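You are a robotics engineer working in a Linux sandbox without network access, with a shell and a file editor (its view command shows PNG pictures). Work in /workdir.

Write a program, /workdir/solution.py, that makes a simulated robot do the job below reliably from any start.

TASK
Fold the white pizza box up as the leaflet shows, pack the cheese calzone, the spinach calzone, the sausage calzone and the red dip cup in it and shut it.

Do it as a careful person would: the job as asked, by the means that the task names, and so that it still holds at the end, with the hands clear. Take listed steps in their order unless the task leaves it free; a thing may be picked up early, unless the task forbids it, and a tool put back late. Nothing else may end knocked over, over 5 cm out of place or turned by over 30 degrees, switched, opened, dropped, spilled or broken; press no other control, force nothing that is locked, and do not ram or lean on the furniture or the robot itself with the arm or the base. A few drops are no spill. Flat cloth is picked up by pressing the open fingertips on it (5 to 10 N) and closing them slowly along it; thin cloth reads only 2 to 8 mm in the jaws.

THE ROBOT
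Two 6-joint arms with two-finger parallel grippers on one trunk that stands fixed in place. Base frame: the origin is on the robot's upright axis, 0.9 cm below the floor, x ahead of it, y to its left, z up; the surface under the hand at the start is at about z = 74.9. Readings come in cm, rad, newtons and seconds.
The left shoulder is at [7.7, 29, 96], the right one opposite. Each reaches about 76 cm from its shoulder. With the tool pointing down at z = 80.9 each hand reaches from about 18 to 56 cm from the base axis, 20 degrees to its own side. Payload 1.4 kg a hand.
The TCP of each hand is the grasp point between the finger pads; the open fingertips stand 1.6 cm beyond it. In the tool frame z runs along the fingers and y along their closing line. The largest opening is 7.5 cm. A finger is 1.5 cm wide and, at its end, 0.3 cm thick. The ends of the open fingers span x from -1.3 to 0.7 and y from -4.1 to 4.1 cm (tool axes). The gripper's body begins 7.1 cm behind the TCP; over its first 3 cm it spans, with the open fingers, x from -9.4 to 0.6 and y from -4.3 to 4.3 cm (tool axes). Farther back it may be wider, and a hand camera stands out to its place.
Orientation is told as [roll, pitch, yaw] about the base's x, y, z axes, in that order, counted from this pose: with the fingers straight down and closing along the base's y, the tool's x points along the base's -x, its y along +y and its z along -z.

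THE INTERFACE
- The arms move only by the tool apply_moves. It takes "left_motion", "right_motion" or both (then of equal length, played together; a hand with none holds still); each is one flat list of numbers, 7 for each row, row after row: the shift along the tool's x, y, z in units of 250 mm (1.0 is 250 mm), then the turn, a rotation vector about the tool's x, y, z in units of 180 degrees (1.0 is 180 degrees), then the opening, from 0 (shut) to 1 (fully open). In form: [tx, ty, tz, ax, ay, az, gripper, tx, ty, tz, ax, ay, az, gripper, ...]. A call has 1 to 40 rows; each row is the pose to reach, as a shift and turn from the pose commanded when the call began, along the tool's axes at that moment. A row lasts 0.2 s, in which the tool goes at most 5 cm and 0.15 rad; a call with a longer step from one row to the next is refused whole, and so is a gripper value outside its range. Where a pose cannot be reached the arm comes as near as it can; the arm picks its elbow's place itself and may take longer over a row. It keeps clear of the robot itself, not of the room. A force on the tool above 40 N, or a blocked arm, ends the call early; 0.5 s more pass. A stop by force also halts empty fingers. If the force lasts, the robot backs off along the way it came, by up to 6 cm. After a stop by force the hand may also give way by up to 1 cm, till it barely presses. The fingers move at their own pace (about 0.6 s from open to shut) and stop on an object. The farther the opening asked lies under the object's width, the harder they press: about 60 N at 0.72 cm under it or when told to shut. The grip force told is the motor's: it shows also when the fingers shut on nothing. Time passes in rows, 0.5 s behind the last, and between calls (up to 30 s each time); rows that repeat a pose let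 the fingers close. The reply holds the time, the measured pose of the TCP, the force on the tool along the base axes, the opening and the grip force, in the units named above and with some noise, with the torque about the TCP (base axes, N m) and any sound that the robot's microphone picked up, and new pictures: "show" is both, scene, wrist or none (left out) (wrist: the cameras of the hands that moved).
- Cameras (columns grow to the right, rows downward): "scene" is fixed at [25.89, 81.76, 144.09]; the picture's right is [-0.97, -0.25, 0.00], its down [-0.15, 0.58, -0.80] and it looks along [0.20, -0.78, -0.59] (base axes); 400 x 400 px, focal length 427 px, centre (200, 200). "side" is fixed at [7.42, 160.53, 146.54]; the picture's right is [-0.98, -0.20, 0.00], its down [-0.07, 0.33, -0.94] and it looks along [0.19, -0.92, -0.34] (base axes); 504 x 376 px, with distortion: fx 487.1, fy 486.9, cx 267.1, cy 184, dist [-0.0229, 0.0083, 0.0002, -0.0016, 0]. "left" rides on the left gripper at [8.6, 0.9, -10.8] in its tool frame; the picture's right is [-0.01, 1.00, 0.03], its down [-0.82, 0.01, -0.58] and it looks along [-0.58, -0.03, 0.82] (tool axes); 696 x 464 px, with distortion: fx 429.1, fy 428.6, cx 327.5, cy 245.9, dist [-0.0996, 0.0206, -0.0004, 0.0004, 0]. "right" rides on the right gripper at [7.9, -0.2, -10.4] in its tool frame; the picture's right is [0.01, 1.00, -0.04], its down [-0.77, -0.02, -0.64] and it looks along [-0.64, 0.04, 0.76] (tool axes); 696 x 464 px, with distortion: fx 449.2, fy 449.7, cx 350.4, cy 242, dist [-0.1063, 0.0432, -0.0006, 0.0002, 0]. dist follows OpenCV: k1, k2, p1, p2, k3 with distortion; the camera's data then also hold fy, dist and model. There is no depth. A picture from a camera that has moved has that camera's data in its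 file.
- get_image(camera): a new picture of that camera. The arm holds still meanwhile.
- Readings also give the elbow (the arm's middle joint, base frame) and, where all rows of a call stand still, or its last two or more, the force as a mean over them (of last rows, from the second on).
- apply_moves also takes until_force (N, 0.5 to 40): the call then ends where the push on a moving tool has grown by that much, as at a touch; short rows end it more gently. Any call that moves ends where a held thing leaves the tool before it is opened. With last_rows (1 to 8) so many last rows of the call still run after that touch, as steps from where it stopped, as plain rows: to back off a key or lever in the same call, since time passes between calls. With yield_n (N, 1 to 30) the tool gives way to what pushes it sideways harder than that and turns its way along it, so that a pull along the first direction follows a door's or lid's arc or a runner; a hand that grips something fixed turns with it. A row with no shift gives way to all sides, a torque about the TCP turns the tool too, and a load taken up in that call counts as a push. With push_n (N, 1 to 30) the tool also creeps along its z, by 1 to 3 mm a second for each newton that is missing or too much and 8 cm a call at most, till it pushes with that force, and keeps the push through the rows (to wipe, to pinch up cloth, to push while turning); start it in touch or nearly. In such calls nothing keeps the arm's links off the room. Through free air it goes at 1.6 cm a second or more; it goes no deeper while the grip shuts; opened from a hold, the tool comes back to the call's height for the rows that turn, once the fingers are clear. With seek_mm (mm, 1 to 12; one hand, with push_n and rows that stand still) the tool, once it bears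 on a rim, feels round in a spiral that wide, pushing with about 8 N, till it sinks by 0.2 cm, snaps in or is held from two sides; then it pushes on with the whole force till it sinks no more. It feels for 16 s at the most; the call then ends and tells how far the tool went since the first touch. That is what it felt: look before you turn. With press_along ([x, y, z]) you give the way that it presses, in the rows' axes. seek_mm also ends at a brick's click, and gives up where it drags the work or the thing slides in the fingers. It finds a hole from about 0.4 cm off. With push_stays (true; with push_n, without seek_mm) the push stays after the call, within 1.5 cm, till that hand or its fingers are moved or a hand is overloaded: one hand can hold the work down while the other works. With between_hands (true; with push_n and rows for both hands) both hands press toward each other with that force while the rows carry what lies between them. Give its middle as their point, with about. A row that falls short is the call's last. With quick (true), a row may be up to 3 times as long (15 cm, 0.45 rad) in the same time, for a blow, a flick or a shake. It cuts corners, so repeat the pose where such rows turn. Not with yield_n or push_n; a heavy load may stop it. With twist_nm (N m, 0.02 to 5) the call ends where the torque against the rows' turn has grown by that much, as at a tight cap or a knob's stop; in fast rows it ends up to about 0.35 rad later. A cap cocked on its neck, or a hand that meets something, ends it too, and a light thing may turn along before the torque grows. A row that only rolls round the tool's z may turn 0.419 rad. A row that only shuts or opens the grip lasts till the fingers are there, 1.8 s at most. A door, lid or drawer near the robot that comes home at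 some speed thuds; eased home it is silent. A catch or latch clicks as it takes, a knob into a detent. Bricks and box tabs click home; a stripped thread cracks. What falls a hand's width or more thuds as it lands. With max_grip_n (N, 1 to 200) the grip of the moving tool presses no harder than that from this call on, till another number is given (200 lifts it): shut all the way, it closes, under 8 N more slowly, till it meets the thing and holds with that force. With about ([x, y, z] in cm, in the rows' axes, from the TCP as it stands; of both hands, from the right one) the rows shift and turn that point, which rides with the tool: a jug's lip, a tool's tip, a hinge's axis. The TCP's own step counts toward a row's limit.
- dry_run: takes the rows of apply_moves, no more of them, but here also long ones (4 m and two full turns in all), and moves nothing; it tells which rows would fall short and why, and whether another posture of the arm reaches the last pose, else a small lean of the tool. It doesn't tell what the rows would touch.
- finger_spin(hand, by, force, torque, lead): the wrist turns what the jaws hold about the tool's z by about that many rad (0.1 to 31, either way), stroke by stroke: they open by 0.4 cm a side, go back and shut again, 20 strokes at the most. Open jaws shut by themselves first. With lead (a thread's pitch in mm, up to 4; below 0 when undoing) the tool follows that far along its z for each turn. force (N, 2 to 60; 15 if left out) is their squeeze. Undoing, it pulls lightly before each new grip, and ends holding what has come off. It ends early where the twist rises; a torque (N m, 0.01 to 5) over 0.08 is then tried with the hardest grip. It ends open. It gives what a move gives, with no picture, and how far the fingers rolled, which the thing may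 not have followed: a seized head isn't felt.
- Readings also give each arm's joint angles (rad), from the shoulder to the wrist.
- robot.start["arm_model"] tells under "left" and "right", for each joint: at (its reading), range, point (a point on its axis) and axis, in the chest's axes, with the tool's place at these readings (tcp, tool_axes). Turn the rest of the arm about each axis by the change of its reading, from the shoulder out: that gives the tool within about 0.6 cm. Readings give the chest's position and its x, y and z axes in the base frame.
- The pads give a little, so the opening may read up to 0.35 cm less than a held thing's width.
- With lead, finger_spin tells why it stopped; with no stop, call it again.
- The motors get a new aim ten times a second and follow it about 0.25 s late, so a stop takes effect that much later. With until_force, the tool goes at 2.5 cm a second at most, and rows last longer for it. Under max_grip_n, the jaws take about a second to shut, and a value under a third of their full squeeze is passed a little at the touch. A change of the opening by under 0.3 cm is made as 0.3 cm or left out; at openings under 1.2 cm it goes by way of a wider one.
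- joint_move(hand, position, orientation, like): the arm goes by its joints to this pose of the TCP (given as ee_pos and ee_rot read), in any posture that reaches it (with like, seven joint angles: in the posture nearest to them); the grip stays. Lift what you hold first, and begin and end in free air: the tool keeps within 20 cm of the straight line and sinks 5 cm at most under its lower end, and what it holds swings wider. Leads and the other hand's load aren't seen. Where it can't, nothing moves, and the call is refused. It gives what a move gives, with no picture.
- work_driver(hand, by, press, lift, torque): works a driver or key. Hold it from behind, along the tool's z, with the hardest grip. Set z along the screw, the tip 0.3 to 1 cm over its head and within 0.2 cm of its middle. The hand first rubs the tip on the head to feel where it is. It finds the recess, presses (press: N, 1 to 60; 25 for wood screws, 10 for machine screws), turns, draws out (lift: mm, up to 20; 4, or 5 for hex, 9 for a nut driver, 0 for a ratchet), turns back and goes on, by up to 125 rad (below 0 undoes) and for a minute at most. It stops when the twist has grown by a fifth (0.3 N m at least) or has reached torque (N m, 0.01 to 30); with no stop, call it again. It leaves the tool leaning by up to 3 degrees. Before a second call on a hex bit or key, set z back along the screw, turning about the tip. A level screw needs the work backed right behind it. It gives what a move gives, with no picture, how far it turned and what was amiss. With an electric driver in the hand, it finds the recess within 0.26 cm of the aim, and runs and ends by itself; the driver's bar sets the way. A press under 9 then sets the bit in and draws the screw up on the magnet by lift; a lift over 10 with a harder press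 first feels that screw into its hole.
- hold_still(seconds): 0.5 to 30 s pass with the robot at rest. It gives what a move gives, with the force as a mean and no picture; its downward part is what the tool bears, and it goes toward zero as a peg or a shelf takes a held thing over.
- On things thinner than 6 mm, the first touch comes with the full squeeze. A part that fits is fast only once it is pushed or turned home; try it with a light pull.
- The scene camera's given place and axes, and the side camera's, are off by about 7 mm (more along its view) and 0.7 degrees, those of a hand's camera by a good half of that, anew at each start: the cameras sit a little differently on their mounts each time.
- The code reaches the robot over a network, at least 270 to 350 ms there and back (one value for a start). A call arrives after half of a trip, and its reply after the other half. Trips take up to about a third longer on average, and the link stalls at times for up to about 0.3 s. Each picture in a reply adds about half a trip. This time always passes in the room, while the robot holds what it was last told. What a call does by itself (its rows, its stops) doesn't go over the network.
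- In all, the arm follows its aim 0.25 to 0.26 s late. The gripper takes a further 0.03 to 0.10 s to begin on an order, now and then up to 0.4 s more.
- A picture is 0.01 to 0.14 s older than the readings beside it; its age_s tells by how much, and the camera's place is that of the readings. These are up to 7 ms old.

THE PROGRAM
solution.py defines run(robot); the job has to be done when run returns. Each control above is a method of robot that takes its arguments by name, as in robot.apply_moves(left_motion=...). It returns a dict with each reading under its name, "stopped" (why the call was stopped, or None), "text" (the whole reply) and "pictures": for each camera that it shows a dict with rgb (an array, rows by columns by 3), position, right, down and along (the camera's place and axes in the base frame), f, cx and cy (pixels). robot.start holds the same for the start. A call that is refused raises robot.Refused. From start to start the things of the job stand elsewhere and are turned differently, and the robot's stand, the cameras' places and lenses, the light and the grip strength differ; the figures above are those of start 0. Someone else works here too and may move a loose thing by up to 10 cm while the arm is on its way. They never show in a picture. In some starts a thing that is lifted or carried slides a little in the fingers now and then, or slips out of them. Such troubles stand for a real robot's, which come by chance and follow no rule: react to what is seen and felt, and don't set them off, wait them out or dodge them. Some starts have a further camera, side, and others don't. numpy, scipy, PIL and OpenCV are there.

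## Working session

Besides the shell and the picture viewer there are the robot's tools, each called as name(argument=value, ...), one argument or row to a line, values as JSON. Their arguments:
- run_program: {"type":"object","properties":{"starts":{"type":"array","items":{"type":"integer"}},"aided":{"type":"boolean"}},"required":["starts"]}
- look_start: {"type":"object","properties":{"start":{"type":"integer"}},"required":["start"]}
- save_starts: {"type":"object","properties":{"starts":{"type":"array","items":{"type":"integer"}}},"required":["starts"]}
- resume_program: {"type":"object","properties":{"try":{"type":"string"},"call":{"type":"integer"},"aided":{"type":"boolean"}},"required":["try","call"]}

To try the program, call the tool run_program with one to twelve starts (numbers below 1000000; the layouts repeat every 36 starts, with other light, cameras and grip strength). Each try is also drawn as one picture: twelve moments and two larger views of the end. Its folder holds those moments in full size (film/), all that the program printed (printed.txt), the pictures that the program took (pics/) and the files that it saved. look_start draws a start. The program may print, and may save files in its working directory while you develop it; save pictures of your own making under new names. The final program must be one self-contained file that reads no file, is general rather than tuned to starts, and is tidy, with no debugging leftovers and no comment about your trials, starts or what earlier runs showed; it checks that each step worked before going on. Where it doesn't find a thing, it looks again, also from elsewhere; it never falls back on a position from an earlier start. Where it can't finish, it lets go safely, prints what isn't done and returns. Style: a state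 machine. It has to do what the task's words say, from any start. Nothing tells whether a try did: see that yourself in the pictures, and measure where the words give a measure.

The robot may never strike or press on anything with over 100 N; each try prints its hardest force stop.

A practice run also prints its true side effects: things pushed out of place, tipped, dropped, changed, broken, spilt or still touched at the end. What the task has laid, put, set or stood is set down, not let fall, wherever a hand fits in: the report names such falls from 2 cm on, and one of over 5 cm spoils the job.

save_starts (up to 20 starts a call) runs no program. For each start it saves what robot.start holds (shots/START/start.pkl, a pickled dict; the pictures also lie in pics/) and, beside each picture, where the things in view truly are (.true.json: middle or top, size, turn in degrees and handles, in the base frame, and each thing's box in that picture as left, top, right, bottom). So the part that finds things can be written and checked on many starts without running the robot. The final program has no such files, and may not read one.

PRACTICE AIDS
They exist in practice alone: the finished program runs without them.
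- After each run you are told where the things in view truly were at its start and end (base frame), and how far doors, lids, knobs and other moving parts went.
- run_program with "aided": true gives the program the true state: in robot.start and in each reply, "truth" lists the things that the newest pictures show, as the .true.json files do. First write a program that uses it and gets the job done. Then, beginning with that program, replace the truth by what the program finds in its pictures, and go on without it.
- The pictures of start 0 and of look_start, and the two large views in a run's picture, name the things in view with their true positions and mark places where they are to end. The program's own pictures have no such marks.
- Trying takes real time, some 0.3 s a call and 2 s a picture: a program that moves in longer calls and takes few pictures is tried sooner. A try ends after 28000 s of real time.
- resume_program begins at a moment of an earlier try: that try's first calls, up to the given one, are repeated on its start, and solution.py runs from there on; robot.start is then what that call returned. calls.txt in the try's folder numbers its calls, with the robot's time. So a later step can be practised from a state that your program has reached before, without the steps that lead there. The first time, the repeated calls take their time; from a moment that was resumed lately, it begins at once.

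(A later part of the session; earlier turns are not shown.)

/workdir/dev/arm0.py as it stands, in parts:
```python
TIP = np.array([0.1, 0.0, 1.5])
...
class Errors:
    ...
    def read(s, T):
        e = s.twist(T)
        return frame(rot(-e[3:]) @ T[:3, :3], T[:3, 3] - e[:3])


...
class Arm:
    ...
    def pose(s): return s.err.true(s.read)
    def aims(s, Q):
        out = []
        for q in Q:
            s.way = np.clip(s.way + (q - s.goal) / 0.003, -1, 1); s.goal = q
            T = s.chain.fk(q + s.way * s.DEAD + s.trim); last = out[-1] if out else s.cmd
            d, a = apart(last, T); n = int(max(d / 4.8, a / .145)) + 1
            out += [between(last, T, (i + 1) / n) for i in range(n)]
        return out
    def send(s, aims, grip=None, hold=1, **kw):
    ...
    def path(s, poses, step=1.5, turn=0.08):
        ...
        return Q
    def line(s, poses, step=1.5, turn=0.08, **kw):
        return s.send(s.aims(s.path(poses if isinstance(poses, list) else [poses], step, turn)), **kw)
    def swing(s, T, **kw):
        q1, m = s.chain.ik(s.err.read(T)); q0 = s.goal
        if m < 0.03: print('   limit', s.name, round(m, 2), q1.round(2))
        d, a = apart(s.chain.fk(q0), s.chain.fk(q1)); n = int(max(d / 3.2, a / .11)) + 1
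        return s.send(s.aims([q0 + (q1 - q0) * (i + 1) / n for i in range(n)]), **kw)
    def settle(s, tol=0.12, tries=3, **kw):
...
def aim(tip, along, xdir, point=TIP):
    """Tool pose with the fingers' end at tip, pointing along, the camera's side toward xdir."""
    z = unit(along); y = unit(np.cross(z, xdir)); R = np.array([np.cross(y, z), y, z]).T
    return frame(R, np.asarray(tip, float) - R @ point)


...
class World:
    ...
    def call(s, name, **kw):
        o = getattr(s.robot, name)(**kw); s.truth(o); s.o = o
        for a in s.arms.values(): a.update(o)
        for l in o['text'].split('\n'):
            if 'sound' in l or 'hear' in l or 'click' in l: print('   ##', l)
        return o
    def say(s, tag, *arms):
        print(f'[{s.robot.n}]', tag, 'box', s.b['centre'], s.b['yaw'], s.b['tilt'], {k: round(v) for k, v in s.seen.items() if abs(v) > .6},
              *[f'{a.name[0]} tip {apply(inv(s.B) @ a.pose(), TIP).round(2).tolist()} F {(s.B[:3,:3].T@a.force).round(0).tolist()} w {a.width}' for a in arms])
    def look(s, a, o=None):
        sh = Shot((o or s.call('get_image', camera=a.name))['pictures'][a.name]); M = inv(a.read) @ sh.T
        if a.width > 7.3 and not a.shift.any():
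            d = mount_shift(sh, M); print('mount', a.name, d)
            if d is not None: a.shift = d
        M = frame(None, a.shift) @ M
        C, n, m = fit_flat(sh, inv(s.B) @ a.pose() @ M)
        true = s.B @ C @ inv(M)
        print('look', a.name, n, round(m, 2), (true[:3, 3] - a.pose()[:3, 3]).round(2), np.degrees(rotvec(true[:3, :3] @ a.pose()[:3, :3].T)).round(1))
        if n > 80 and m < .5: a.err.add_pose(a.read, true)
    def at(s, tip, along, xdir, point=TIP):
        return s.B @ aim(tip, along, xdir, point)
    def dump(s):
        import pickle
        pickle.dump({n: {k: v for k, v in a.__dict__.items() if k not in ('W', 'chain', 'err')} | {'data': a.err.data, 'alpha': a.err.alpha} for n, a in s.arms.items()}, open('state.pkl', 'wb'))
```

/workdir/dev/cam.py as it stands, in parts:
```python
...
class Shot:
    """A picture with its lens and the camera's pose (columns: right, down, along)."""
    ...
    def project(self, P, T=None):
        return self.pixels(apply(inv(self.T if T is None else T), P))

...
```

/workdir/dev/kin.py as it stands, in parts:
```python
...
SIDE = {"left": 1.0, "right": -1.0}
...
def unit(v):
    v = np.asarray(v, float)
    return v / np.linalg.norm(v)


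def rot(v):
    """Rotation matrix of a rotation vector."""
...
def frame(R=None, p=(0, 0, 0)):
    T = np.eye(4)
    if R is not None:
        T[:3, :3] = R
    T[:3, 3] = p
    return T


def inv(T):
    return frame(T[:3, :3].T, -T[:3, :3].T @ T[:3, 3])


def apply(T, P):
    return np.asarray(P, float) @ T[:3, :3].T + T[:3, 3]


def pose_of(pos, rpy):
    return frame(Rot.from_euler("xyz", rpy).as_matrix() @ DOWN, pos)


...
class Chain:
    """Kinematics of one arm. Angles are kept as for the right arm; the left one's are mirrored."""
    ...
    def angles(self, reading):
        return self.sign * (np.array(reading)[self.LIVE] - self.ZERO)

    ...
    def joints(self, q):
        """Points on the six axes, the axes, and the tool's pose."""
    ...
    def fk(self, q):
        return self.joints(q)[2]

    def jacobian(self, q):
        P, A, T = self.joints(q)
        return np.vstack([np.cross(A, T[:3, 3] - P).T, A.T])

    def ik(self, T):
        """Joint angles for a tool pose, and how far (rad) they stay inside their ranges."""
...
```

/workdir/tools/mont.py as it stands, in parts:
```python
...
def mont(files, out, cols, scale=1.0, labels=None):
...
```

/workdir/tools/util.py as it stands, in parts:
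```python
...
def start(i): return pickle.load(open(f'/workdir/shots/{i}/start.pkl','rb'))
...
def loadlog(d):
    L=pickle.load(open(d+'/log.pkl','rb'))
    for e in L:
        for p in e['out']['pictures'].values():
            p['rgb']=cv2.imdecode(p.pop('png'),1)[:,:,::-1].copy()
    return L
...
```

View /workdir/tmp/m.png

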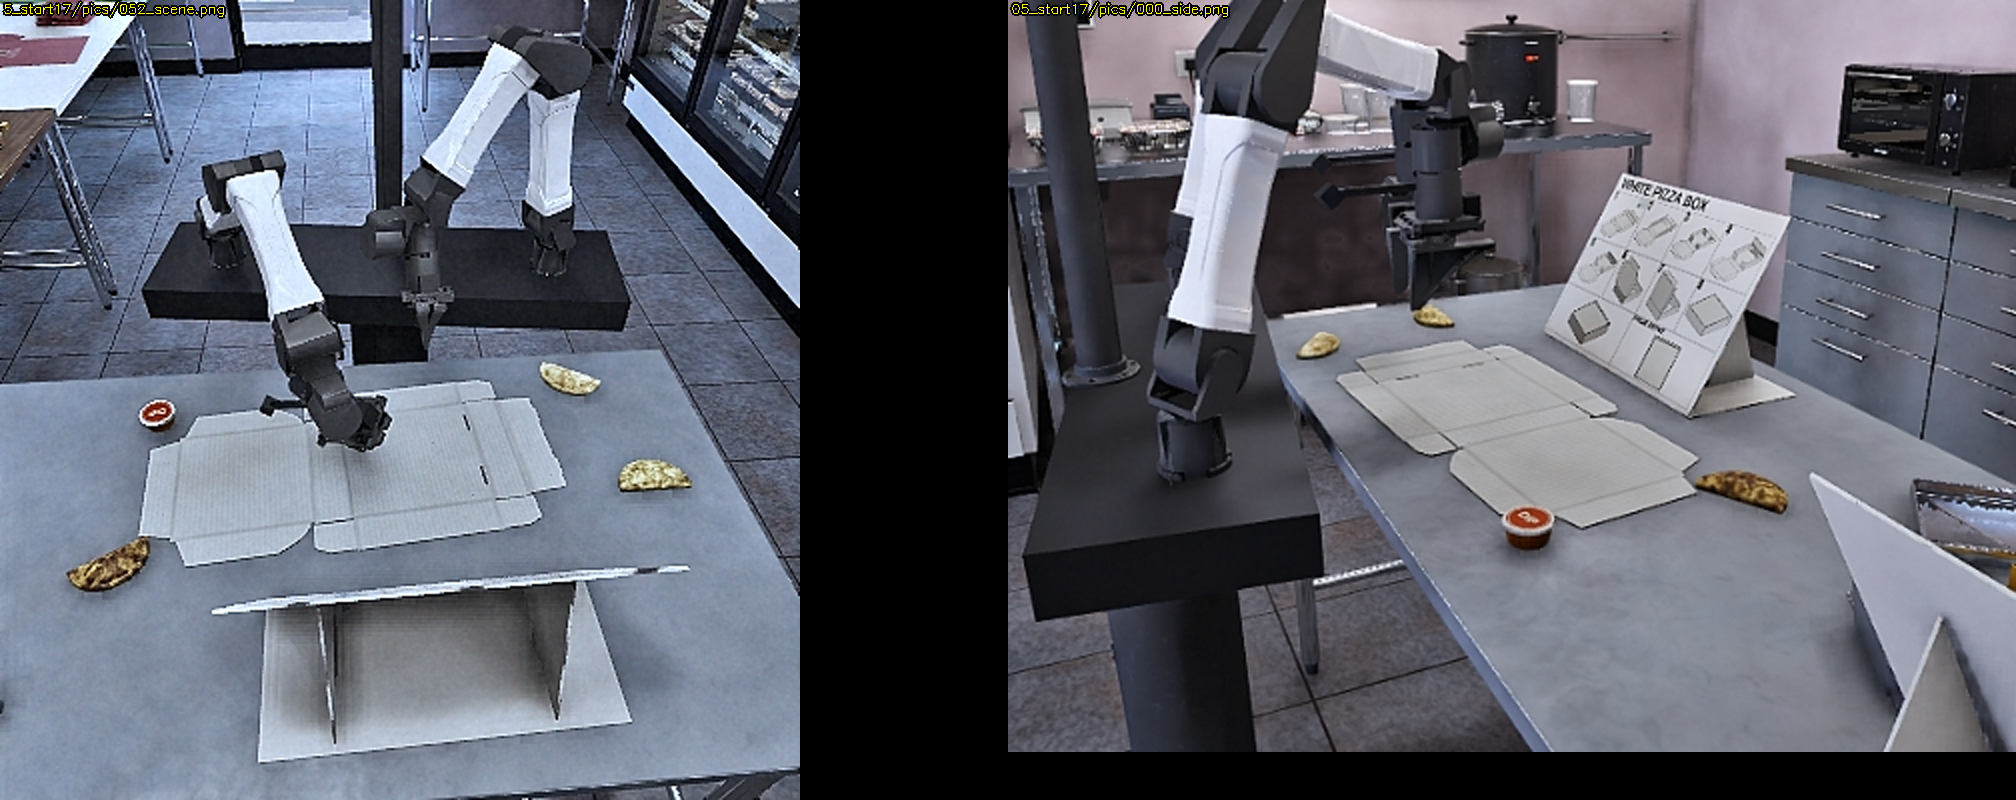

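```bash
cd /workdir; cat > dev/solid.py <<'EOF'
def _hand_spheres(width):
    """Spheres (x, y, z, radius) that fill the hand, in the tool frame."""
    S = [(-4.4, 0, z, 3.1) for z in (-13.0, -15.0, -17.5, -20.0)]
    S += [(x, y, -10.2, 1.5) for x in (-7.4, -4.4, -1.4) for y in (-3.4, 0, 3.4)]
    S += [(x, 0, -12.3, 0.8) for x in (0.5, 2.5, 4.5, 6.5)] + [(8.9, 0, -11.6, 2.0)]
    for s in (1, -1):
        y = s * width / 2
        S += [(x, y + s * 0.4, -7.6, 1.3) for x in (-8.3, -5.8, -3.2, -0.6)]
        S += [(x, y + s * r, z, r) for x, z, r in ((-0.3, -5.2, 1.0), (-2.4, -5.2, 1.0), (-4.2, -5.6, 0.8), (-0.1, -3.2, 0.75),
                                                   (-1.9, -3.2, 0.75), (0.2, -1.5, 0.5), (-1.2, -1.5, 0.5))]
    return np.array(S)


def arm_spheres(chain, q, width):
    P, A, T = chain.joints(q)
    hand = _hand_spheres(width)
    up = -A[4]
    back = np.cross(A[1], unit(P[3] - P[2]))
    S = [(*(P[1] + t * (P[2] - P[1])), 4.2) for t in (0.2, 0.4, 0.6, 0.8, 1.0)]
    knee = P[2] + rot(A[1] * -1.33) @ unit(P[3] - P[2]) * 6.0
    S += [(*(knee + t * (P[3] - knee)), 3.8) for t in (0, 0.17, 0.33, 0.5, 0.67, 0.83, 1.0)]
    S += [(*(P[4] + up * 6.0), 3.6), (*((P[3] + P[4]) / 2 + up * 3.5), 3.2)]
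    return np.vstack([S, np.c_[apply(T, hand[:, :3]), hand[:, 3]]])
EOF
cat > tmp/f.py <<'EOF'
import sys; sys.path[:0]=['tools','dev','tmp']
from fit0 import *
exec(open('dev/solid.py').read())
s=start(17); a=Shot(s['pictures']['scene']); b=Shot(s['pictures']['side'])
for u,v in (((71.5,144.5),(157,257.5)),((88.5,112),(8,276)),((74,158.5),(157,284))):
    o=least_squares(lambda p:np.r_[a.project(p)-u,b.project(p)-v],[10,-40,88.]); print(o.x,o.fun)
ims=[]
for i,box in ((18,(130,0,400,270)),(17,(70,0,340,270)),(29,(0,20,270,290)),(2,(60,130,330,400)),(6,(0,0,270,270)),(24,(0,20,270,290))):
    s=start(i); sh=Shot(s['pictures']['scene']); im=cv2.resize((255*(sh.rgb[:,:,::-1]/255.)**.6).astype(np.uint8),None,fx=2,fy=2,interpolation=cv2.INTER_CUBIC)
    for h in SIDE:
        c=Chain(h,s['arm_model'][h]); S=arm_spheres(c,c.angles(s[h+'_joint angles']),7.5)
        for p in S:
            z=apply(inv(sh.T),p[:3])[2]; u=sh.project(p[:3])*2+.5
            cv2.circle(im,tuple(u.astype(int)),int(2*p[3]*sh.K[0,0]/z),(0,255,0),1)
    ims.append(im[2*box[1]:2*box[3],2*box[0]:2*box[2]])
mont(ims,'tmp/m.png',3,1)
EOF
python3 tmp/f.py
```

```text
[ 16.223 -43.792  85.956] [-0.789  1.639 -0.666 -0.571]
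[ -7.399 -44.162  86.55 ] [ 0.162 -0.479  0.126  0.151]
[ 16.006 -43.973  80.63 ] [ 0.407 -0.791  0.333  0.264]
```

View /workdir/tmp/m.png

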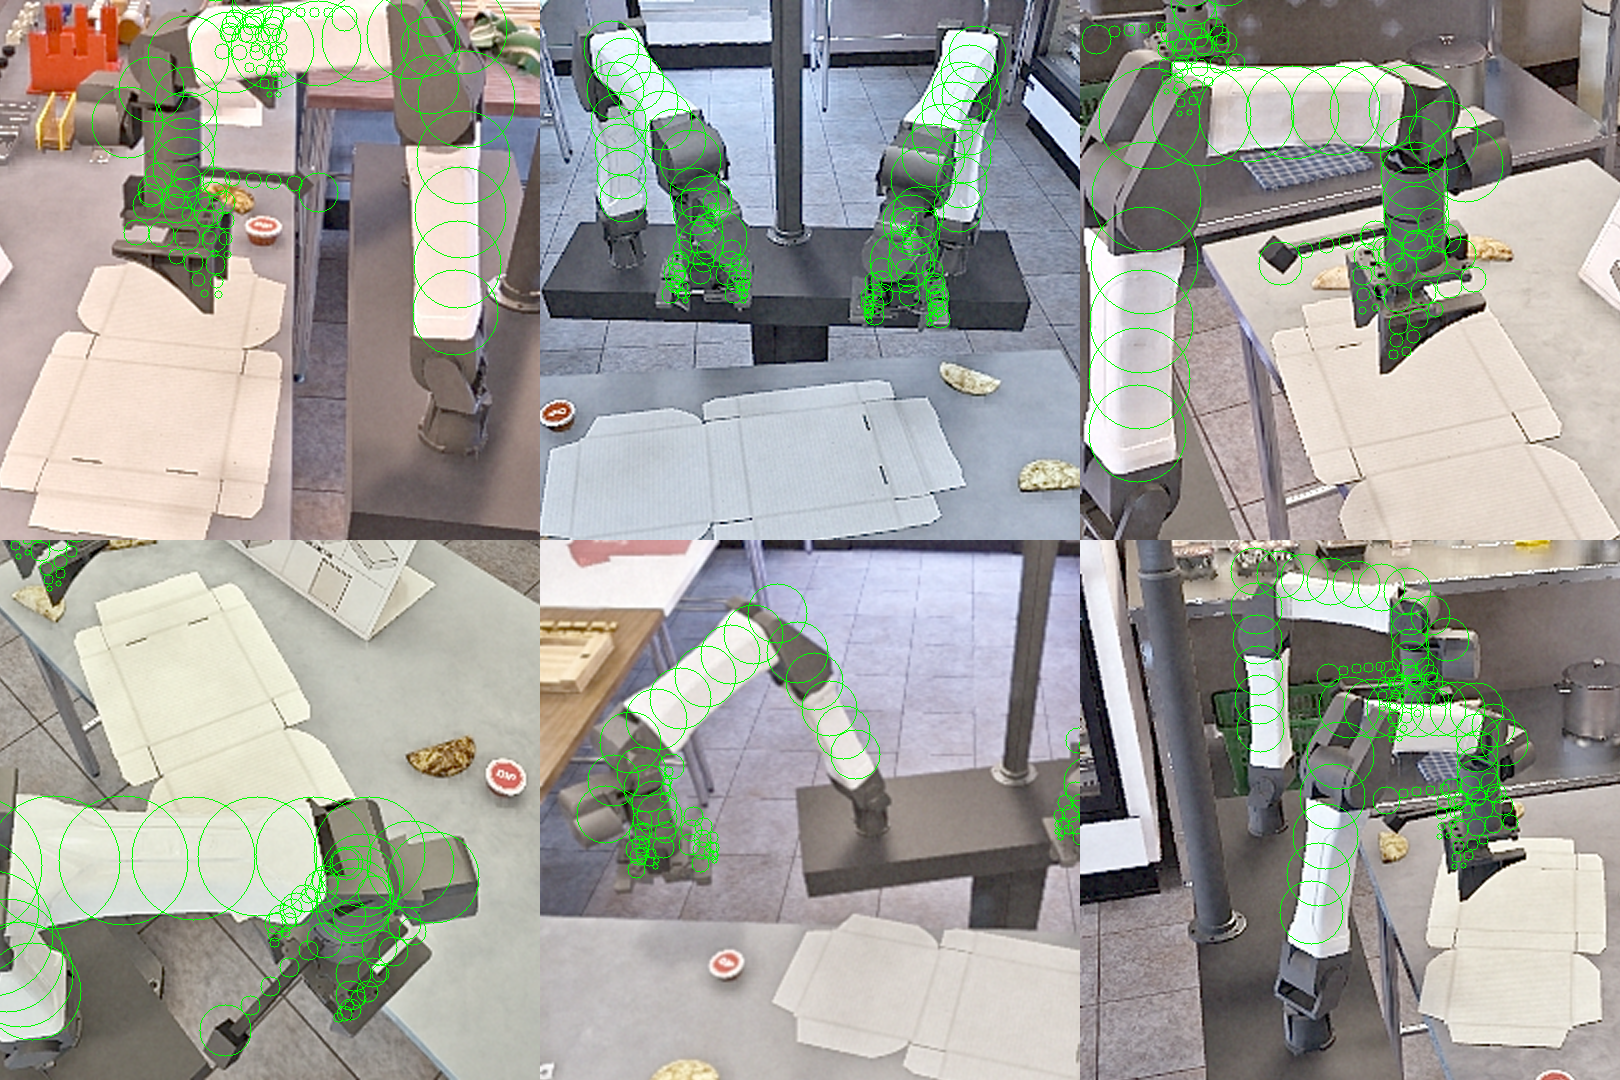

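```bash
cd /workdir; cat > dev/e1.py <<'EOF'
def calib(W):
    L, R = W.L, W.R
    R.swing(pose_of([28,-42,97],[0,-.1,-.3]))
    for p,al,x in (([3,-3,16],[0,0.1,-1],[1,-.4,0]),([6,-10,11],[-.1,.2,-1],[.6,-1,0]),([14,-5,8],[-.5,0,-1],[0,-1,0])):
        W.look(L,L.swing(W.at(p,al,x),show='wrist'))
    L.swing(pose_of([28,42,97],[0,-.1,.3]))
    for p,al,x in (([2,14,14],[-.1,-0.1,-1],[1,.4,0]),([2,10,11],[0,-.3,-1],[.6,1,0])):
        W.look(R,R.swing(W.at(p,al,x),show='wrist'))
def main(robot):
    W=World(robot); L,R=W.L,W.R
    calib(W)
    H=lambda z:W.at([0,8,z],[0,-.5,-1],[.6,1,0])
    R.line(H(3),grip=0); R.settle(); R.line(H(-2),step=.5); W.say(f'press',R)
    P=lambda x,z:W.at([x,-5,z],[-.6,0,-1],[0,-1,0])
    L.swing(P(17,10),grip=0); L.line(P(17,2)); print(L.settle()); W.say('hover',L)
    for z in (.5,0,-.5):
        L.line(P(17,z),step=.5); W.say(f'down {z}',L)
    for x in (16.5,16,15.5,15,14.5):
        L.line(P(x,-.3),step=.5); W.say(f'in {x}',L)
    W.call('get_image',camera='left')
    for a in (5,10,15,20,30,45,60,75,90):
        t=np.radians(a); L.line(P(10.16+4.4*np.cos(t)+.6*np.sin(t),-.3+4.4*np.sin(t)),step=.5); W.say(f'arc {a}',L)
    W.call('get_image',camera='left'); W.call('get_image',camera='right'); W.call('get_image',camera='scene')
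    L.line(P(17,5),step=.7); W.say('released',L)
    W.call('hold_still',seconds=5); W.say('5 s later')
    W.dump()
EOF
./mk kin cam box arm0 e1
```

```text
(no output)
```

run_program(
  starts=[17],
  aided=true,
)

```text
start 17: the program ran to its end; ended at 73 s after 38 calls; force stops 0; side effects: calzone box is still touched; picture: runs/006_start17/film.png
truly, at the start (base frame, cm): white pizza box middle [43.9, 6.2, 75.1], turned -168.0 degrees; cheese calzone middle [25.9, 32.6, 76.0], turned -116.0 degrees; white pizza box inside top [43.9, 6.0, 75.2], turned -168.0 degrees; spinach calzone middle [46.2, 42.5, 76.0], turned 97.0 degrees; sausage calzone middle [65.9, -33.4, 76.0], turned -55.0 degrees; red dip cup middle [38.4, -35.6, 76.2], turned -74.0 degrees; white pizza box right back ear middle [34.1, -9.4, 75.1], turned to 0.0 degrees (shut 90.0, open 0.0); white pizza box front wall middle [41.1, 19.2, 75.1], turned to -0.0 degrees (shut 90.0, open 0.0); white pizza box right front ear middle [28.6, 16.5, 75.1], turned to -0.0 degrees (shut 90.0, open 0.0); white pizza box wall top middle [40.4, 22.2, 75.1], turned to -0.0 degrees (shut 90.0, open 0.0); white pizza box inner wall middle [39.8, 25.0, 75.1], turned to 0.0 degrees (shut 90.0, open 0.0); white pizza box right side middle [31.3, 3.5, 75.1], turned to 0.0 degrees (shut 90.0, open 0.0); white pizza box right lid wing middle [37.8, -22.2, 75.1], turned to 0.0 degrees (shut 90.0, open 0.0); white pizza box back wall middle [46.6, -6.8, 75.1], turned to -0.0 degrees (shut 90.0, open 0.0); white pizza box left front ear middle [53.6, 21.8, 75.1], turned to -0.0 degrees (shut 90.0, open 0.0); white pizza box lid middle [49.3, -19.3, 75.1], turned to 0.0 degrees (shut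 90.0, open 0.0)
truly, at the end (base frame, cm): white pizza box middle [44.1, 6.4, 75.1], turned -168.0 degrees; cheese calzone middle [25.9, 32.6, 76.0], turned -116.0 degrees; white pizza box inside top [44.2, 6.3, 75.2], turned -168.0 degrees; spinach calzone middle [46.2, 42.5, 76.0], turned 97.0 degrees; sausage calzone middle [65.9, -33.4, 76.0], turned -55.0 degrees; red dip cup middle [38.4, -35.6, 76.2], turned -74.0 degrees; white pizza box back wall middle [46.8, -6.6, 75.1], turned to 0.0 degrees (shut 90.0, open 0.0); white pizza box right side middle [31.6, 3.9, 75.1], turned to 0.0 degrees (shut 90.0, open 0.0); white pizza box right front ear middle [28.9, 16.9, 75.1], turned to 0.0 degrees (shut 90.0, open 0.0); white pizza box left back ear middle [59.3, -4.0, 75.1], turned to 0.0 degrees (shut 90.0, open 0.0); white pizza box right back ear middle [34.2, -9.1, 75.1], turned to 0.0 degrees (shut 90.0, open 0.0); white pizza box left side middle [56.7, 9.0, 75.1], turned to 0.0 degrees (shut 90.0, open 0.0); white pizza box lid middle [49.4, -19.2, 75.1], turned to -0.0 degrees (shut 90.0, open 0.0); white pizza box front wall middle [41.5, 19.5, 75.1], turned to -0.0 degrees (shut 90.0, open 0.0); white pizza box left lid wing middle [61.0, -17.2, 75.1], turned to 0.0 degrees (shut 90.0, open 0.0); white pizza box right lid wing middle [37.9, -21.9, 75.1], turned to 0.0 degrees (shut 90.0, open 0.0)
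truly, parts that move: white pizza box right back ear turns from 90 (shut) to 0 (open) degrees: 0 at the start, 0 to 0 on the way, 0 at the end; white pizza box front wall turns from 90 (shut) to 0 (open) degrees: -0 at the start, -0 to -0 on the way, -0 at the end; white pizza box right front ear turns from 90 (shut) to 0 (open) degrees: -0 at the start, -0 to -0 on the way, 0 at the end; white pizza box wall top turns from 90 (shut) to 0 (open) degrees: -0 at the start, -0 to -0 on the way, 0 at the end; white pizza box inner wall turns from 90 (shut) to 0 (open) degrees: 0 at the start, 0 to 0 on the way, -0 at the end; white pizza box right side turns from 90 (shut) to 0 (open) degrees: 0 at the start, 0 to 0 on the way, 0 at the end; white pizza box right lid wing turns from 90 (shut) to 0 (open) degrees: 0 at the start, 0 to 0 on the way, 0 at the end; white pizza box back wall turns from 90 (shut) to 0 (open) degrees: -0 at the start, -0 to -0 on the way, 0 at the end
mount left [-0.47336551 -0.44621098  0.53930043]
look left 146 0.12 [ 0.07 -0.32 -0.16] [-0.3 -2.9 -2.4]
look left 233 0.17 [-0.11 -0.26  0.22] [ 0.4 -0.3 -0.1]
look left 144 0.21 [-0.36 -0.44  0.02] [-0.1  0.6  0.3]
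mount right None
look right 160 0.15 [-0.31 -0.79  0.03] [-0.9 -1.   1.9]
mount right [ 0.75521677 -0.27682604 -0.29882249]
look right 197 0.14 [ 0.55  0.55 -0.19] [-0.4 -0.3 -0.2]
[10] press box [43.9, 6.2, 75.1] -168.0 0 {} r tip [-0.0, 7.84, 0.31] F [3.0, 1.0, 10.0] w 0.0
[ 0.21 -0.57  0.16]
[15] hover box [43.9, 6.2, 75.1] -168.0 0 {} l tip [16.89, -4.41, 2.16] F [-1.0, -1.0, -3.0] w 0.0
[16] down 0.5 box [43.9, 6.2, 75.1] -168.0 0 {} l tip [16.92, -4.93, 0.48] F [-0.0, 0.0, 2.0] w 0.0
[17] down 0 box [43.9, 6.2, 75.1] -168.0 0 {} l tip [16.97, -5.07, 0.03] F [1.0, 0.0, 4.0] w 0.0
[18] down -0.5 box [43.9, 6.2, 75.1] -168.0 0 {} l tip [16.95, -5.09, 0.01] F [2.0, -1.0, 7.0] w 0.0
[19] in 16.5 box [43.9, 6.2, 75.1] -168.0 0 {} l tip [16.42, -4.8, 0.04] F [1.0, 1.0, -1.0] w 0.0
[20] in 16 box [43.9, 6.3, 75.1] -168.0 0 {} l tip [15.84, -4.69, 0.04] F [1.0, -0.0, -1.0] w 0.0
[21] in 15.5 box [43.9, 6.3, 75.1] -168.0 0 {} l tip [15.51, -4.61, 0.0] F [1.0, -0.0, -2.0] w 0.0
[22] in 15 box [43.9, 6.3, 75.1] -168.0 0 {} l tip [15.49, -4.6, -0.02] F [4.0, -3.0, 3.0] w 0.0
[23] in 14.5 box [43.9, 6.3, 75.1] -168.0 0 {} l tip [15.44, -4.57, -0.03] F [8.0, -2.0, 7.0] w 0.0
[25] arc 5 box [44.1, 6.4, 75.1] -168.0 0 {} l tip [15.44, -4.56, 0.03] F [2.0, 3.0, -3.0] w 0.0
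[26] arc 10 box [44.1, 6.4, 75.1] -168.0 0 {} l tip [15.06, -5.17, 0.42] F [-0.0, 3.0, -2.0] w 0.0
[27] arc 15 box [44.1, 6.4, 75.1] -168.0 0 {} l tip [14.98, -5.0, 0.66] F [-1.0, 3.0, -3.0] w 0.0
[28] arc 20 box [44.1, 6.4, 75.1] -168.0 0 {} l tip [14.75, -4.78, 1.13] F [1.0, 1.0, -2.0] w 0.0
[29] arc 30 box [44.1, 6.4, 75.1] -168.0 0 {} l tip [14.44, -4.48, 1.91] F [1.0, 1.0, -2.0] w 0.0
[30] arc 45 box [44.1, 6.4, 75.1] -168.0 0 {} l tip [13.84, -4.62, 2.73] F [1.0, -1.0, -3.0] w 0.0
[31] arc 60 box [44.1, 6.4, 75.1] -168.0 0 {} l tip [12.99, -4.7, 3.45] F [1.0, -0.0, -4.0] w 0.0
[32] arc 75 box [44.1, 6.4, 75.1] -168.0 0 {} l tip [11.96, -4.67, 4.02] F [1.0, -1.0, -4.0] w 0.0
[33] arc 90 box [44.1, 6.4, 75.1] -168.0 0 {} l tip [10.8, -4.94, 4.17] F [2.0, -4.0, 1.0] w 0.0
[37] released box [44.1, 6.4, 75.1] -168.0 0 {} l tip [16.74, -4.98, 5.04] F [-2.0, 4.0, -2.0] w 0.0
[38] 5 s later box [44.1, 6.4, 75.1] -168.0 0 {}
calls 38 cpu 0.6
```

```bash
cd /workdir; cat > tmp/err2.py <<'EOF'
import sys; sys.path[:0]=['tools','dev','tmp']
from fit0 import *
for runs in (['runs/004_start0'],['runs/004_start9'],['runs/004_start17'],['runs/006_start17']):
  for mode in ('pos','full','pos3','damp'):
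    A=[];y=[]
    for r in runs:
        L=loadlog(r); s0=L[0]['out']
        for e in L[1:]:
            if 'note' not in e: continue
            h=e['note']['hand']; c=Chain(h,s0['arm_model'][h]); o=e['out']; q=c.ik(pose_of(o[h+'_ee_pos'],o[h+'_ee_rot']))[0]; qc=c.ik(e['note']['cmd'])[0]
            J=c.jacobian(q); J[:3]/=100
            M={'pos':np.linalg.pinv(J[:3].T),'full':np.linalg.inv(J.T)[:3],'pos3':np.linalg.pinv(J[:3,:3].T)@np.eye(6)[:3],'damp':(np.linalg.inv(J@J.T+.005*np.eye(6))@J)[:3]}[mode]
            A.append(-M*(qc-q)); y.append(o.get(h+'_mean force',o[h+'_contact_force']))
    A=np.vstack(A);y=np.concatenate(y); k=np.linalg.lstsq(A,y,rcond=None)[0]
    print(runs,mode,k.round(1),(A@k-y).std().round(2),y.std().round(2))
EOF
python3 tmp/err2.py
```

```text
['runs/004_start0'] pos [  9.5  13.  118.5  -2.5  -1.5  72.2] 1.58 3.16
['runs/004_start0'] full [21.5 31.9 13.8  6.7  2.7 -0.3] 0.91 3.16
['runs/004_start0'] pos3 [ 5.3  4.6 47.   0.   0.   0. ] 1.88 3.16
['runs/004_start0'] damp [22.3 36.7 28.8  7.2  4.1  0.4] 0.85 3.16
['runs/004_start9'] pos [ 17.2  14.9 106.2  -3.7   1.7   2.1] 1.95 3.14
['runs/004_start9'] full [17.  27.1 15.5  5.1 -3.3  1.3] 0.91 3.14
['runs/004_start9'] pos3 [13.3 11.8 42.   0.   0.   0. ] 1.97 3.14
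['runs/004_start9'] damp [18.7 36.3 28.5  7.1 -1.8  1. ] 0.98 3.14
['runs/004_start17'] pos [ 31.8  15.  138.    7.6  15.7  63.6] 1.46 3.33
['runs/004_start17'] full [26.5 25.7 18.6 -2.5 -4.   3.7] 0.96 3.33
['runs/004_start17'] pos3 [19.7  7.  51.6  0.   0.   0. ] 1.8 3.33
['runs/004_start17'] damp [30.4 32.2 35.8  1.9 -3.4  3.7] 0.85 3.33
['runs/006_start17'] pos [ 47.2  35.7  77.3  14.8   6.8 -11.8] 1.46 2.89
['runs/006_start17'] full [ 49.1  27.1  16.9  10.1 -55.5   0.3] 1.2 2.89
['runs/006_start17'] pos3 [42.  28.3 29.2  0.   0.   0. ] 1.61 2.89
['runs/006_start17'] damp [ 57.1  35.5  30.2  10.8 -57.9  -0.6] 1.03 2.89
```

```bash
cd /workdir; cat > tmp/err2.py <<'EOF'
import sys; sys.path[:0]=['tools','dev','tmp']
from fit0 import *
for r,ns in (('runs/005_start17',range(12,19)),('runs/006_start17',range(17,27))):
    L=loadlog(r); s0=L[0]['out']
    for n in ns:
        e=L[n]
        if 'note' not in e: continue
        h=e['note']['hand']; c=Chain(h,s0['arm_model'][h]); o=e['out']; q=c.ik(pose_of(o[h+'_ee_pos'],o[h+'_ee_rot']))[0]; qc=c.ik(e['note']['cmd'])[0]
        J=c.jacobian(q); J[:3]/=100
        print(n,((qc-q)*1e3).round(),(-J.T@np.r_[o.get(h+'_mean force',o[h+'_contact_force']),o[h+'_ft_torque']]).round(2),o[h+'_contact_force'],o[h+'_ft_torque'],e['note']['way'].round(1))
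EOF
python3 tmp/err2.py
```

```text
12 [ -7.  27.  18. -19. -13.   3.] [-0.51  0.7   0.45  0.06  0.2  -0.06] [-0.2, 1.2, 1.5] [-0.07, 0.01, 0.0] [-1.  1.  1. -1. -1.  1.]
13 [ -8.  26.  19. -20. -13.   2.] [-0.36  0.73  0.27 -0.13  0.21 -0.09] [-0.7, 0.5, 1.9] [-0.04, 0.03, -0.02] [-1.  1.  1. -1. -1.  1.]
14 [ -7.  30.  20. -26. -11.   4.] [-0.19  1.32  0.63 -0.06  0.15 -0.03] [-0.3, 0.2, 3.1] [-0.07, -0.02, 0.03] [-1.  1.  1. -1. -1.  1.]
15 [ -5.  39.  21. -35.  -5.   3.] [-0.43  1.65  0.68 -0.2   0.32 -0.09] [-0.9, 0.4, 4.1] [-0.06, 0.03, 0.03] [-1.  1.  1. -1. -1.  1.]
16 [ -3.  48.  23. -47.   0.   2.] [-0.4   2.31  0.69 -0.52  0.36 -0.16] [-1.9, -0.4, 6.2] [-0.12, 0.03, 0.02] [-1.  1.  1. -1. -1.  1.]
17 [  1.  63.  31. -71.  15.  -1.] [ 0.27  3.94  1.22 -0.85  0.38 -0.2 ] [-2.1, -2.4, 10.5] [-0.14, 0.07, 0.05] [-1.   1.   1.  -1.  -1.   0.9]
18 [  3.  81.  33. -92.  29.  -6.] [ 0.38  5.34  1.61 -1.14  0.58 -0.28] [-3.1, -3.4, 14.2] [-0.12, 0.05, 0.03] [-1.   1.   1.  -1.  -1.   0.9]
17 [  1.  23.  10. -21. -15. -11.] [ 0.32  0.86  0.38 -0.17  0.15 -0.17] [-0.7, -0.4, 3.6] [0.06, 0.09, -0.09] [-1.  1.  1. -1. -1. -1.]
18 [  2.  37.  12. -39. -10. -10.] [ 0.56  1.49  0.3  -0.48  0.23 -0.14] [-2.4, 0.1, 6.8] [0.02, 0.11, -0.06] [-1.  1.  1. -1. -1. -1.]
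19 [  9. -16.  -5. -20.   1.  14.] [ 0.38 -0.36 -0.13  0.02 -0.31  0.1 ] [-1.2, -0.8, -1.3] [0.05, 0.02, 0.05] [ 1.  -0.9  0.2 -1.  -0.3  1. ]
20 [  7.  -7. -19. -17.  17.  12.] [ 0.07 -0.3  -0.28 -0.11 -0.05  0.07] [-0.7, 0.0, -0.7] [0.09, -0.06, 0.08] [ 1.  -0.5 -0.6 -1.   0.5  1. ]
21 [ 12. -15.  -7. -17.  22.  18.] [ 0.26 -0.53 -0.4  -0.05 -0.28  0.18] [-1.4, -0.2, -1.7] [0.0, -0.05, 0.09] [ 1.  -0.8 -0.  -1.   1.   1. ]
22 [ 22.  -1. -18. -37.  12.  26.] [ 0.57  0.11 -1.19 -0.84 -0.09  0.21] [-4.9, 1.9, 3.0] [-0.03, -0.1, 0.09] [ 1.  -0.2 -1.  -1.   1.   1. ]
23 [ 30.  19. -16. -53.   1.  27.] [ 1.57  1.14 -0.81 -0.93 -0.32  0.29] [-8.2, 0.7, 6.8] [-0.14, -0.08, 0.06] [ 1.   0.5 -1.  -1.   1.   1. ]
25 [ 13. -28.  -4.   0.  -6.  23.] [ 0.92 -0.36  0.46  0.52 -0.65  0.25] [-1.6, -3.0, -2.9] [-0.05, -0.04, 0.08] [ 0.2 -1.  -0.4  1.   1.   0.8]
26 [  7. -23.   9.  -0.  -5.  18.] [ 0.35  0.02  1.04  0.74 -0.33  0.11] [1.1, -3.0, -2.2] [-0.03, 0.03, 0.08] [ 1. -1.  1.  1.  1.  1.]
```

```bash
cd /workdir; python3 - <<'EOF'
s=open('dev/arm0.py').read()
s=s.replace('''    def aims(s, Q):
        out = []
        for q in Q:
            s.way = np.clip(s.way + (q - s.goal) / 0.003, -1, 1); s.goal = q
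            T = s.chain.fk(q + s.way * s.DEAD + s.trim)''','''    KP = np.array([80, 80, 80, 15, 10, 10.])
    push = np.zeros(3)
    def aims(s, Q, push=None):
        out = []; p0 = s.push; s.push = np.zeros(3) if push is None else s.W.B[:3, :3] @ np.array(push, float)
        for k, q in enumerate(Q):
            s.way = np.clip(s.way + (q - s.goal) / 0.003, -1, 1); s.goal = q
            F = p0 + (s.push - p0) * min(1, (k + 1) / min(len(Q), 3))
            T = s.chain.fk(q + s.way * s.DEAD + s.trim + s.chain.jacobian(q)[:3].T @ F / 100 / s.KP)''')
s=s.replace('''    def line(s, poses, step=1.5, turn=0.08, **kw):
        return s.send(s.aims(s.path(poses if isinstance(poses, list) else [poses], step, turn)), **kw)''','''    def line(s, poses, step=1.5, turn=0.08, push=None, **kw):
        return s.send(s.aims(s.path(poses if isinstance(poses, list) else [poses], step, turn), push), **kw)
    def press(s, push, **kw):
        s.goal = s.q.copy(); s.trim = s.trim * 0
        return s.send(s.aims([s.goal] * 3, push), **kw)''')
s=s.replace("def say(s, tag, *arms):","def say(s, tag, *arms, pt=TIP):").replace("a.pose(), TIP).round(2)","a.pose(), pt).round(2)")
s=s.replace("if not a.shift.any()","if not a.shift.any()").replace("if n > 80 and m < .5:","if n > 80 and m < .5 and a.shift.any():")
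open('dev/arm0.py','w').write(s)
s=open('dev/e1.py').read()
s=s[:s.index('def main')]
open('dev/calib.py','w').write(s)
EOF
cat > dev/e1.py <<'EOF'
def main(robot):
    W=World(robot); L,R=W.L,W.R
    calib(W)
    H=lambda z:W.at([-2,5,z],[0,-.5,-1],[.6,1,0])
    R.line(H(3),grip=0); R.settle(); R.line(H(0.2),step=.5); R.press([0,0,-12]); W.say(f'press',R)
    w=5.0; T=aim([0,0,0],[-.25,0,-1],[0,-1,0]); sg=np.sign(T[0,1]); pt=np.array([.1,sg*w/2,1.5])
    P=lambda x,z:W.at([x,-4,z],[-.25,0,-1],[0,-1,0],pt)
    L.swing(P(16.5,10),grip=w/7.5); L.line(P(16.5,2)); print(L.settle()); W.say('hover',L,pt=pt)
    L.line(P(16.5,-.2),step=.5,push=[0,0,-2]); W.say('down',L,pt=pt)
    L.line(P(15.4,-.2),step=.3,push=[0,0,-2]); W.say('in',L,pt=pt)
    L.press([-4,0,-1]); W.say('push',L,pt=pt)
    W.call('get_image',camera='left')
    x0,_,z0=apply(inv(W.B)@L.pose(),pt)
    for a in (2,4,7,10,15,20,30):
        t=np.radians(a); L.line(P(x0-5.3+5.3*np.cos(t),z0+5.3*np.sin(t)),step=.2,push=[-4*np.cos(t),0,-4*np.sin(t)]); W.say(f'arc {a}',L,pt=pt)
    W.call('get_image',camera='left'); W.call('get_image',camera='right'); W.call('get_image',camera='scene')
    L.line(P(17,2),step=.7); W.say('released',L,pt=pt)
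    W.call('hold_still',seconds=5); W.say('5 s later')
    W.dump()
EOF
./mk kin cam box arm0 calib e1
```

```text
(no output)
```

run_program(
  starts=[17],
  aided=true,
)

```text
start 17: the program ran to its end; ended at 67 s after 34 calls; force stops 0; side effects: calzone box is still touched; picture: runs/007_start17/film.png
truly, at the start (base frame, cm): white pizza box middle [43.9, 6.2, 75.1], turned -168.0 degrees; cheese calzone middle [25.9, 32.6, 76.0], turned -116.0 degrees; white pizza box inside top [43.9, 6.0, 75.2], turned -168.0 degrees; spinach calzone middle [46.2, 42.5, 76.0], turned 97.0 degrees; sausage calzone middle [65.9, -33.4, 76.0], turned -55.0 degrees; red dip cup middle [38.4, -35.6, 76.2], turned -74.0 degrees; white pizza box right back ear middle [34.1, -9.4, 75.1], turned to 0.0 degrees (shut 90.0, open 0.0); white pizza box front wall middle [41.1, 19.2, 75.1], turned to -0.0 degrees (shut 90.0, open 0.0); white pizza box right front ear middle [28.6, 16.5, 75.1], turned to -0.0 degrees (shut 90.0, open 0.0); white pizza box wall top middle [40.4, 22.2, 75.1], turned to -0.0 degrees (shut 90.0, open 0.0); white pizza box inner wall middle [39.8, 25.0, 75.1], turned to 0.0 degrees (shut 90.0, open 0.0); white pizza box right side middle [31.3, 3.5, 75.1], turned to 0.0 degrees (shut 90.0, open 0.0); white pizza box right lid wing middle [37.8, -22.2, 75.1], turned to 0.0 degrees (shut 90.0, open 0.0); white pizza box back wall middle [46.6, -6.8, 75.1], turned to -0.0 degrees (shut 90.0, open 0.0); white pizza box left front ear middle [53.6, 21.8, 75.1], turned to -0.0 degrees (shut 90.0, open 0.0); white pizza box lid middle [49.3, -19.3, 75.1], turned to 0.0 degrees (shut 90.0, open 0.0)
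truly, at the end (base frame, cm): white pizza box middle [43.9, 6.2, 75.1], turned -168.0 degrees; cheese calzone middle [25.9, 32.6, 76.0], turned -116.0 degrees; white pizza box inside top [43.9, 6.1, 75.2], turned -168.0 degrees; spinach calzone middle [46.2, 42.5, 76.0], turned 97.0 degrees; sausage calzone middle [65.9, -33.4, 76.0], turned -55.0 degrees; red dip cup middle [38.4, -35.6, 76.2], turned -74.0 degrees; white pizza box right side middle [31.3, 3.5, 75.1], turned to 1.1 degrees (shut 90.0, open 0.0); white pizza box back wall middle [46.6, -6.8, 75.1], turned to 0.0 degrees (shut 90.0, open 0.0); white pizza box right front ear middle [28.6, 16.5, 75.1], turned to 0.0 degrees (shut 90.0, open 0.0); white pizza box left side middle [56.4, 8.9, 75.1], turned to 0.0 degrees (shut 90.0, open 0.0); white pizza box left back ear middle [59.1, -4.1, 75.1], turned to 0.0 degrees (shut 90.0, open 0.0); white pizza box front wall middle [41.1, 19.3, 75.1], turned to -0.0 degrees (shut 90.0, open 0.0); white pizza box right back ear middle [34.1, -9.4, 75.1], turned to 0.0 degrees (shut 90.0, open 0.0); white pizza box wall top middle [40.4, 22.2, 75.1], turned to 0.0 degrees (shut 90.0, open 0.0); white pizza box inner wall middle [39.8, 25.0, 75.1], turned to 0.0 degrees (shut 90.0, open 0.0); white pizza box lid middle [49.3, -19.3, 75.1], turned to -0.0 degrees (shut 90.0, open 0.0)
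truly, parts that move: white pizza box right back ear turns from 90 (shut) to 0 (open) degrees: 0 at the start, 0 to 0 on the way, 0 at the end; white pizza box front wall turns from 90 (shut) to 0 (open) degrees: -0 at the start, -0 to -0 on the way, -0 at the end; white pizza box right front ear turns from 90 (shut) to 0 (open) degrees: -0 at the start, -0 to -0 on the way, 0 at the end; white pizza box wall top turns from 90 (shut) to 0 (open) degrees: -0 at the start, -0 to -0 on the way, 0 at the end; white pizza box inner wall turns from 90 (shut) to 0 (open) degrees: 0 at the start, 0 to 0 on the way, 0 at the end; white pizza box right side turns from 90 (shut) to 0 (open) degrees: 0 at the start, 0 to 1.3 on the way, 1.1 at the end; white pizza box right lid wing turns from 90 (shut) to 0 (open) degrees: 0 at the start, 0 to 0 on the way, 0 at the end; white pizza box back wall turns from 90 (shut) to 0 (open) degrees: -0 at the start, -0 to -0 on the way, 0 at the end
mount left [-0.47336551 -0.44621098  0.53930043]
look left 146 0.12 [ 0.07 -0.32 -0.16] [-0.3 -2.9 -2.4]
look left 232 0.17 [-0.11 -0.27  0.21] [ 0.4 -0.3 -0.1]
look left 145 0.22 [-0.36 -0.48  0.02] [-0.1  0.5  0.4]
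mount right [ 0.71171294 -0.23439466 -0.23043402]
look right 160 0.15 [ 0.15 -0.17 -0.11] [-0.9 -1.   1.9]
look right 195 0.16 [ 0.18 -0.14  0.01] [-0.4 -0.4 -0.3]
[13] press box [43.9, 6.2, 75.1] -168.0 0 {} r tip [-1.85, 5.07, 0.3] F [2.0, 1.0, 14.0] w 0.0
   !! left None ['left hand out of reach, approached as far as the arm can: row 17 (row 17: the arm would meet the other arm; short by 1.3 cm and 0.052 rad)']
[ 0.05 -0.18 -0.02]
[18] hover box [43.9, 6.2, 75.1] -168.0 0 {} l tip [16.46, -3.82, 1.97] F [2.0, -4.0, 1.0] w 5.01
[19] down box [43.9, 6.2, 75.1] -168.0 0 {} l tip [16.67, -4.27, 0.02] F [1.0, 0.0, 8.0] w 4.98
[20] in box [43.9, 6.2, 75.1] -168.0 0 {} l tip [16.6, -4.2, 0.04] F [5.0, -5.0, 7.0] w 5.01
[21] push box [43.9, 6.2, 75.1] -168.0 0 {} l tip [16.52, -4.23, 0.04] F [7.0, -1.0, 7.0] w 5.04
[23] arc 2 box [43.9, 6.2, 75.1] -168.0 0 {} l tip [15.39, -4.12, 0.04] F [0.0, 3.0, 1.0] w 5.01
[24] arc 4 box [43.9, 6.2, 75.1] -168.0 0 {} l tip [15.37, -4.15, 0.06] F [1.0, 1.0, -1.0] w 5.01
[25] arc 7 box [43.9, 6.2, 75.1] -168.0 0 {} l tip [15.38, -4.13, 0.1] F [2.0, -0.0, -3.0] w 5.01
[26] arc 10 box [43.9, 6.2, 75.1] -168.0 0 {'side+': 1} l tip [15.37, -4.11, 0.22] F [2.0, 0.0, -3.0] w 5.01
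[27] arc 15 box [43.9, 6.2, 75.1] -168.0 0 {'side+': 1} l tip [14.72, -4.37, 0.65] F [0.0, -0.0, -3.0] w 5.01
[28] arc 20 box [43.9, 6.2, 75.1] -168.0 0 {'side+': 1} l tip [14.44, -4.31, 0.97] F [0.0, -1.0, -3.0] w 5.01
[29] arc 30 box [43.9, 6.2, 75.1] -168.0 0 {'side+': 1} l tip [14.23, -4.26, 1.68] F [2.0, 0.0, -3.0] w 5.01
[33] released box [43.9, 6.2, 75.1] -168.0 0 {'side+': 1} l tip [15.93, -4.86, 1.07] F [-1.0, 2.0, 0.0] w 5.01
[34] 5 s later box [43.9, 6.2, 75.1] -168.0 0 {'side+': 1}
calls 34 cpu 0.5
```

```bash
cd /workdir; cat > dev/e1.py <<'EOF'
def main(robot):
    W=World(robot); L,R=W.L,W.R
    calib(W)
    H=lambda z:W.at([-3,4,z],[0,-.6,-1],[.3,1,0])
    R.line(H(3),grip=0); R.settle(); R.line(H(0.2),step=.5); R.press([0,0,-15]); W.say(f'press',R)
    w=5.0; T=aim([0,0,0],[-.25,0,-1],[0,-1,0]); sg=np.sign(T[0,1]); pt=np.array([.1,sg*w/2,1.5])
    P=lambda x,z:W.at([x,-3,z],[-.25,0,-1],[0,-1,0],pt)
    L.swing(P(16.5,10)@frame(None,[8,0,0]),grip=w/7.5); L.line(P(16.2,2)); print(L.settle()); W.say('hover',L,pt=pt)
    L.line(P(16.2,-.2),step=.5); W.say('down',L,pt=pt)
    z0=apply(inv(W.B)@L.pose(),pt)[2]
    L.line(P(15.0,z0-.1),step=.3); W.say('in',L,pt=pt)
    L.press([-7,0,0]); W.say('push',L,pt=pt)
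    W.call('get_image',camera='left')
    x0,_,z0=apply(inv(W.B)@L.pose(),pt)
    for a in (2,4,7,10,15,20,30):
        t=np.radians(a); L.line(P(x0-5.3+5.3*np.cos(t),z0+5.3*np.sin(t)),step=.2,push=[-7*np.cos(t),0,-7*np.sin(t)]); W.say(f'arc {a}',L,pt=pt)
    W.call('get_image',camera='left'); W.call('get_image',camera='right'); W.call('get_image',camera='scene')
    L.line(P(17,2),step=.7); W.say('released',L,pt=pt)
    W.call('hold_still',seconds=5); W.say('5 s later')
    W.dump()
EOF
./mk kin cam box arm0 calib e1
```

```text
(no output)
```

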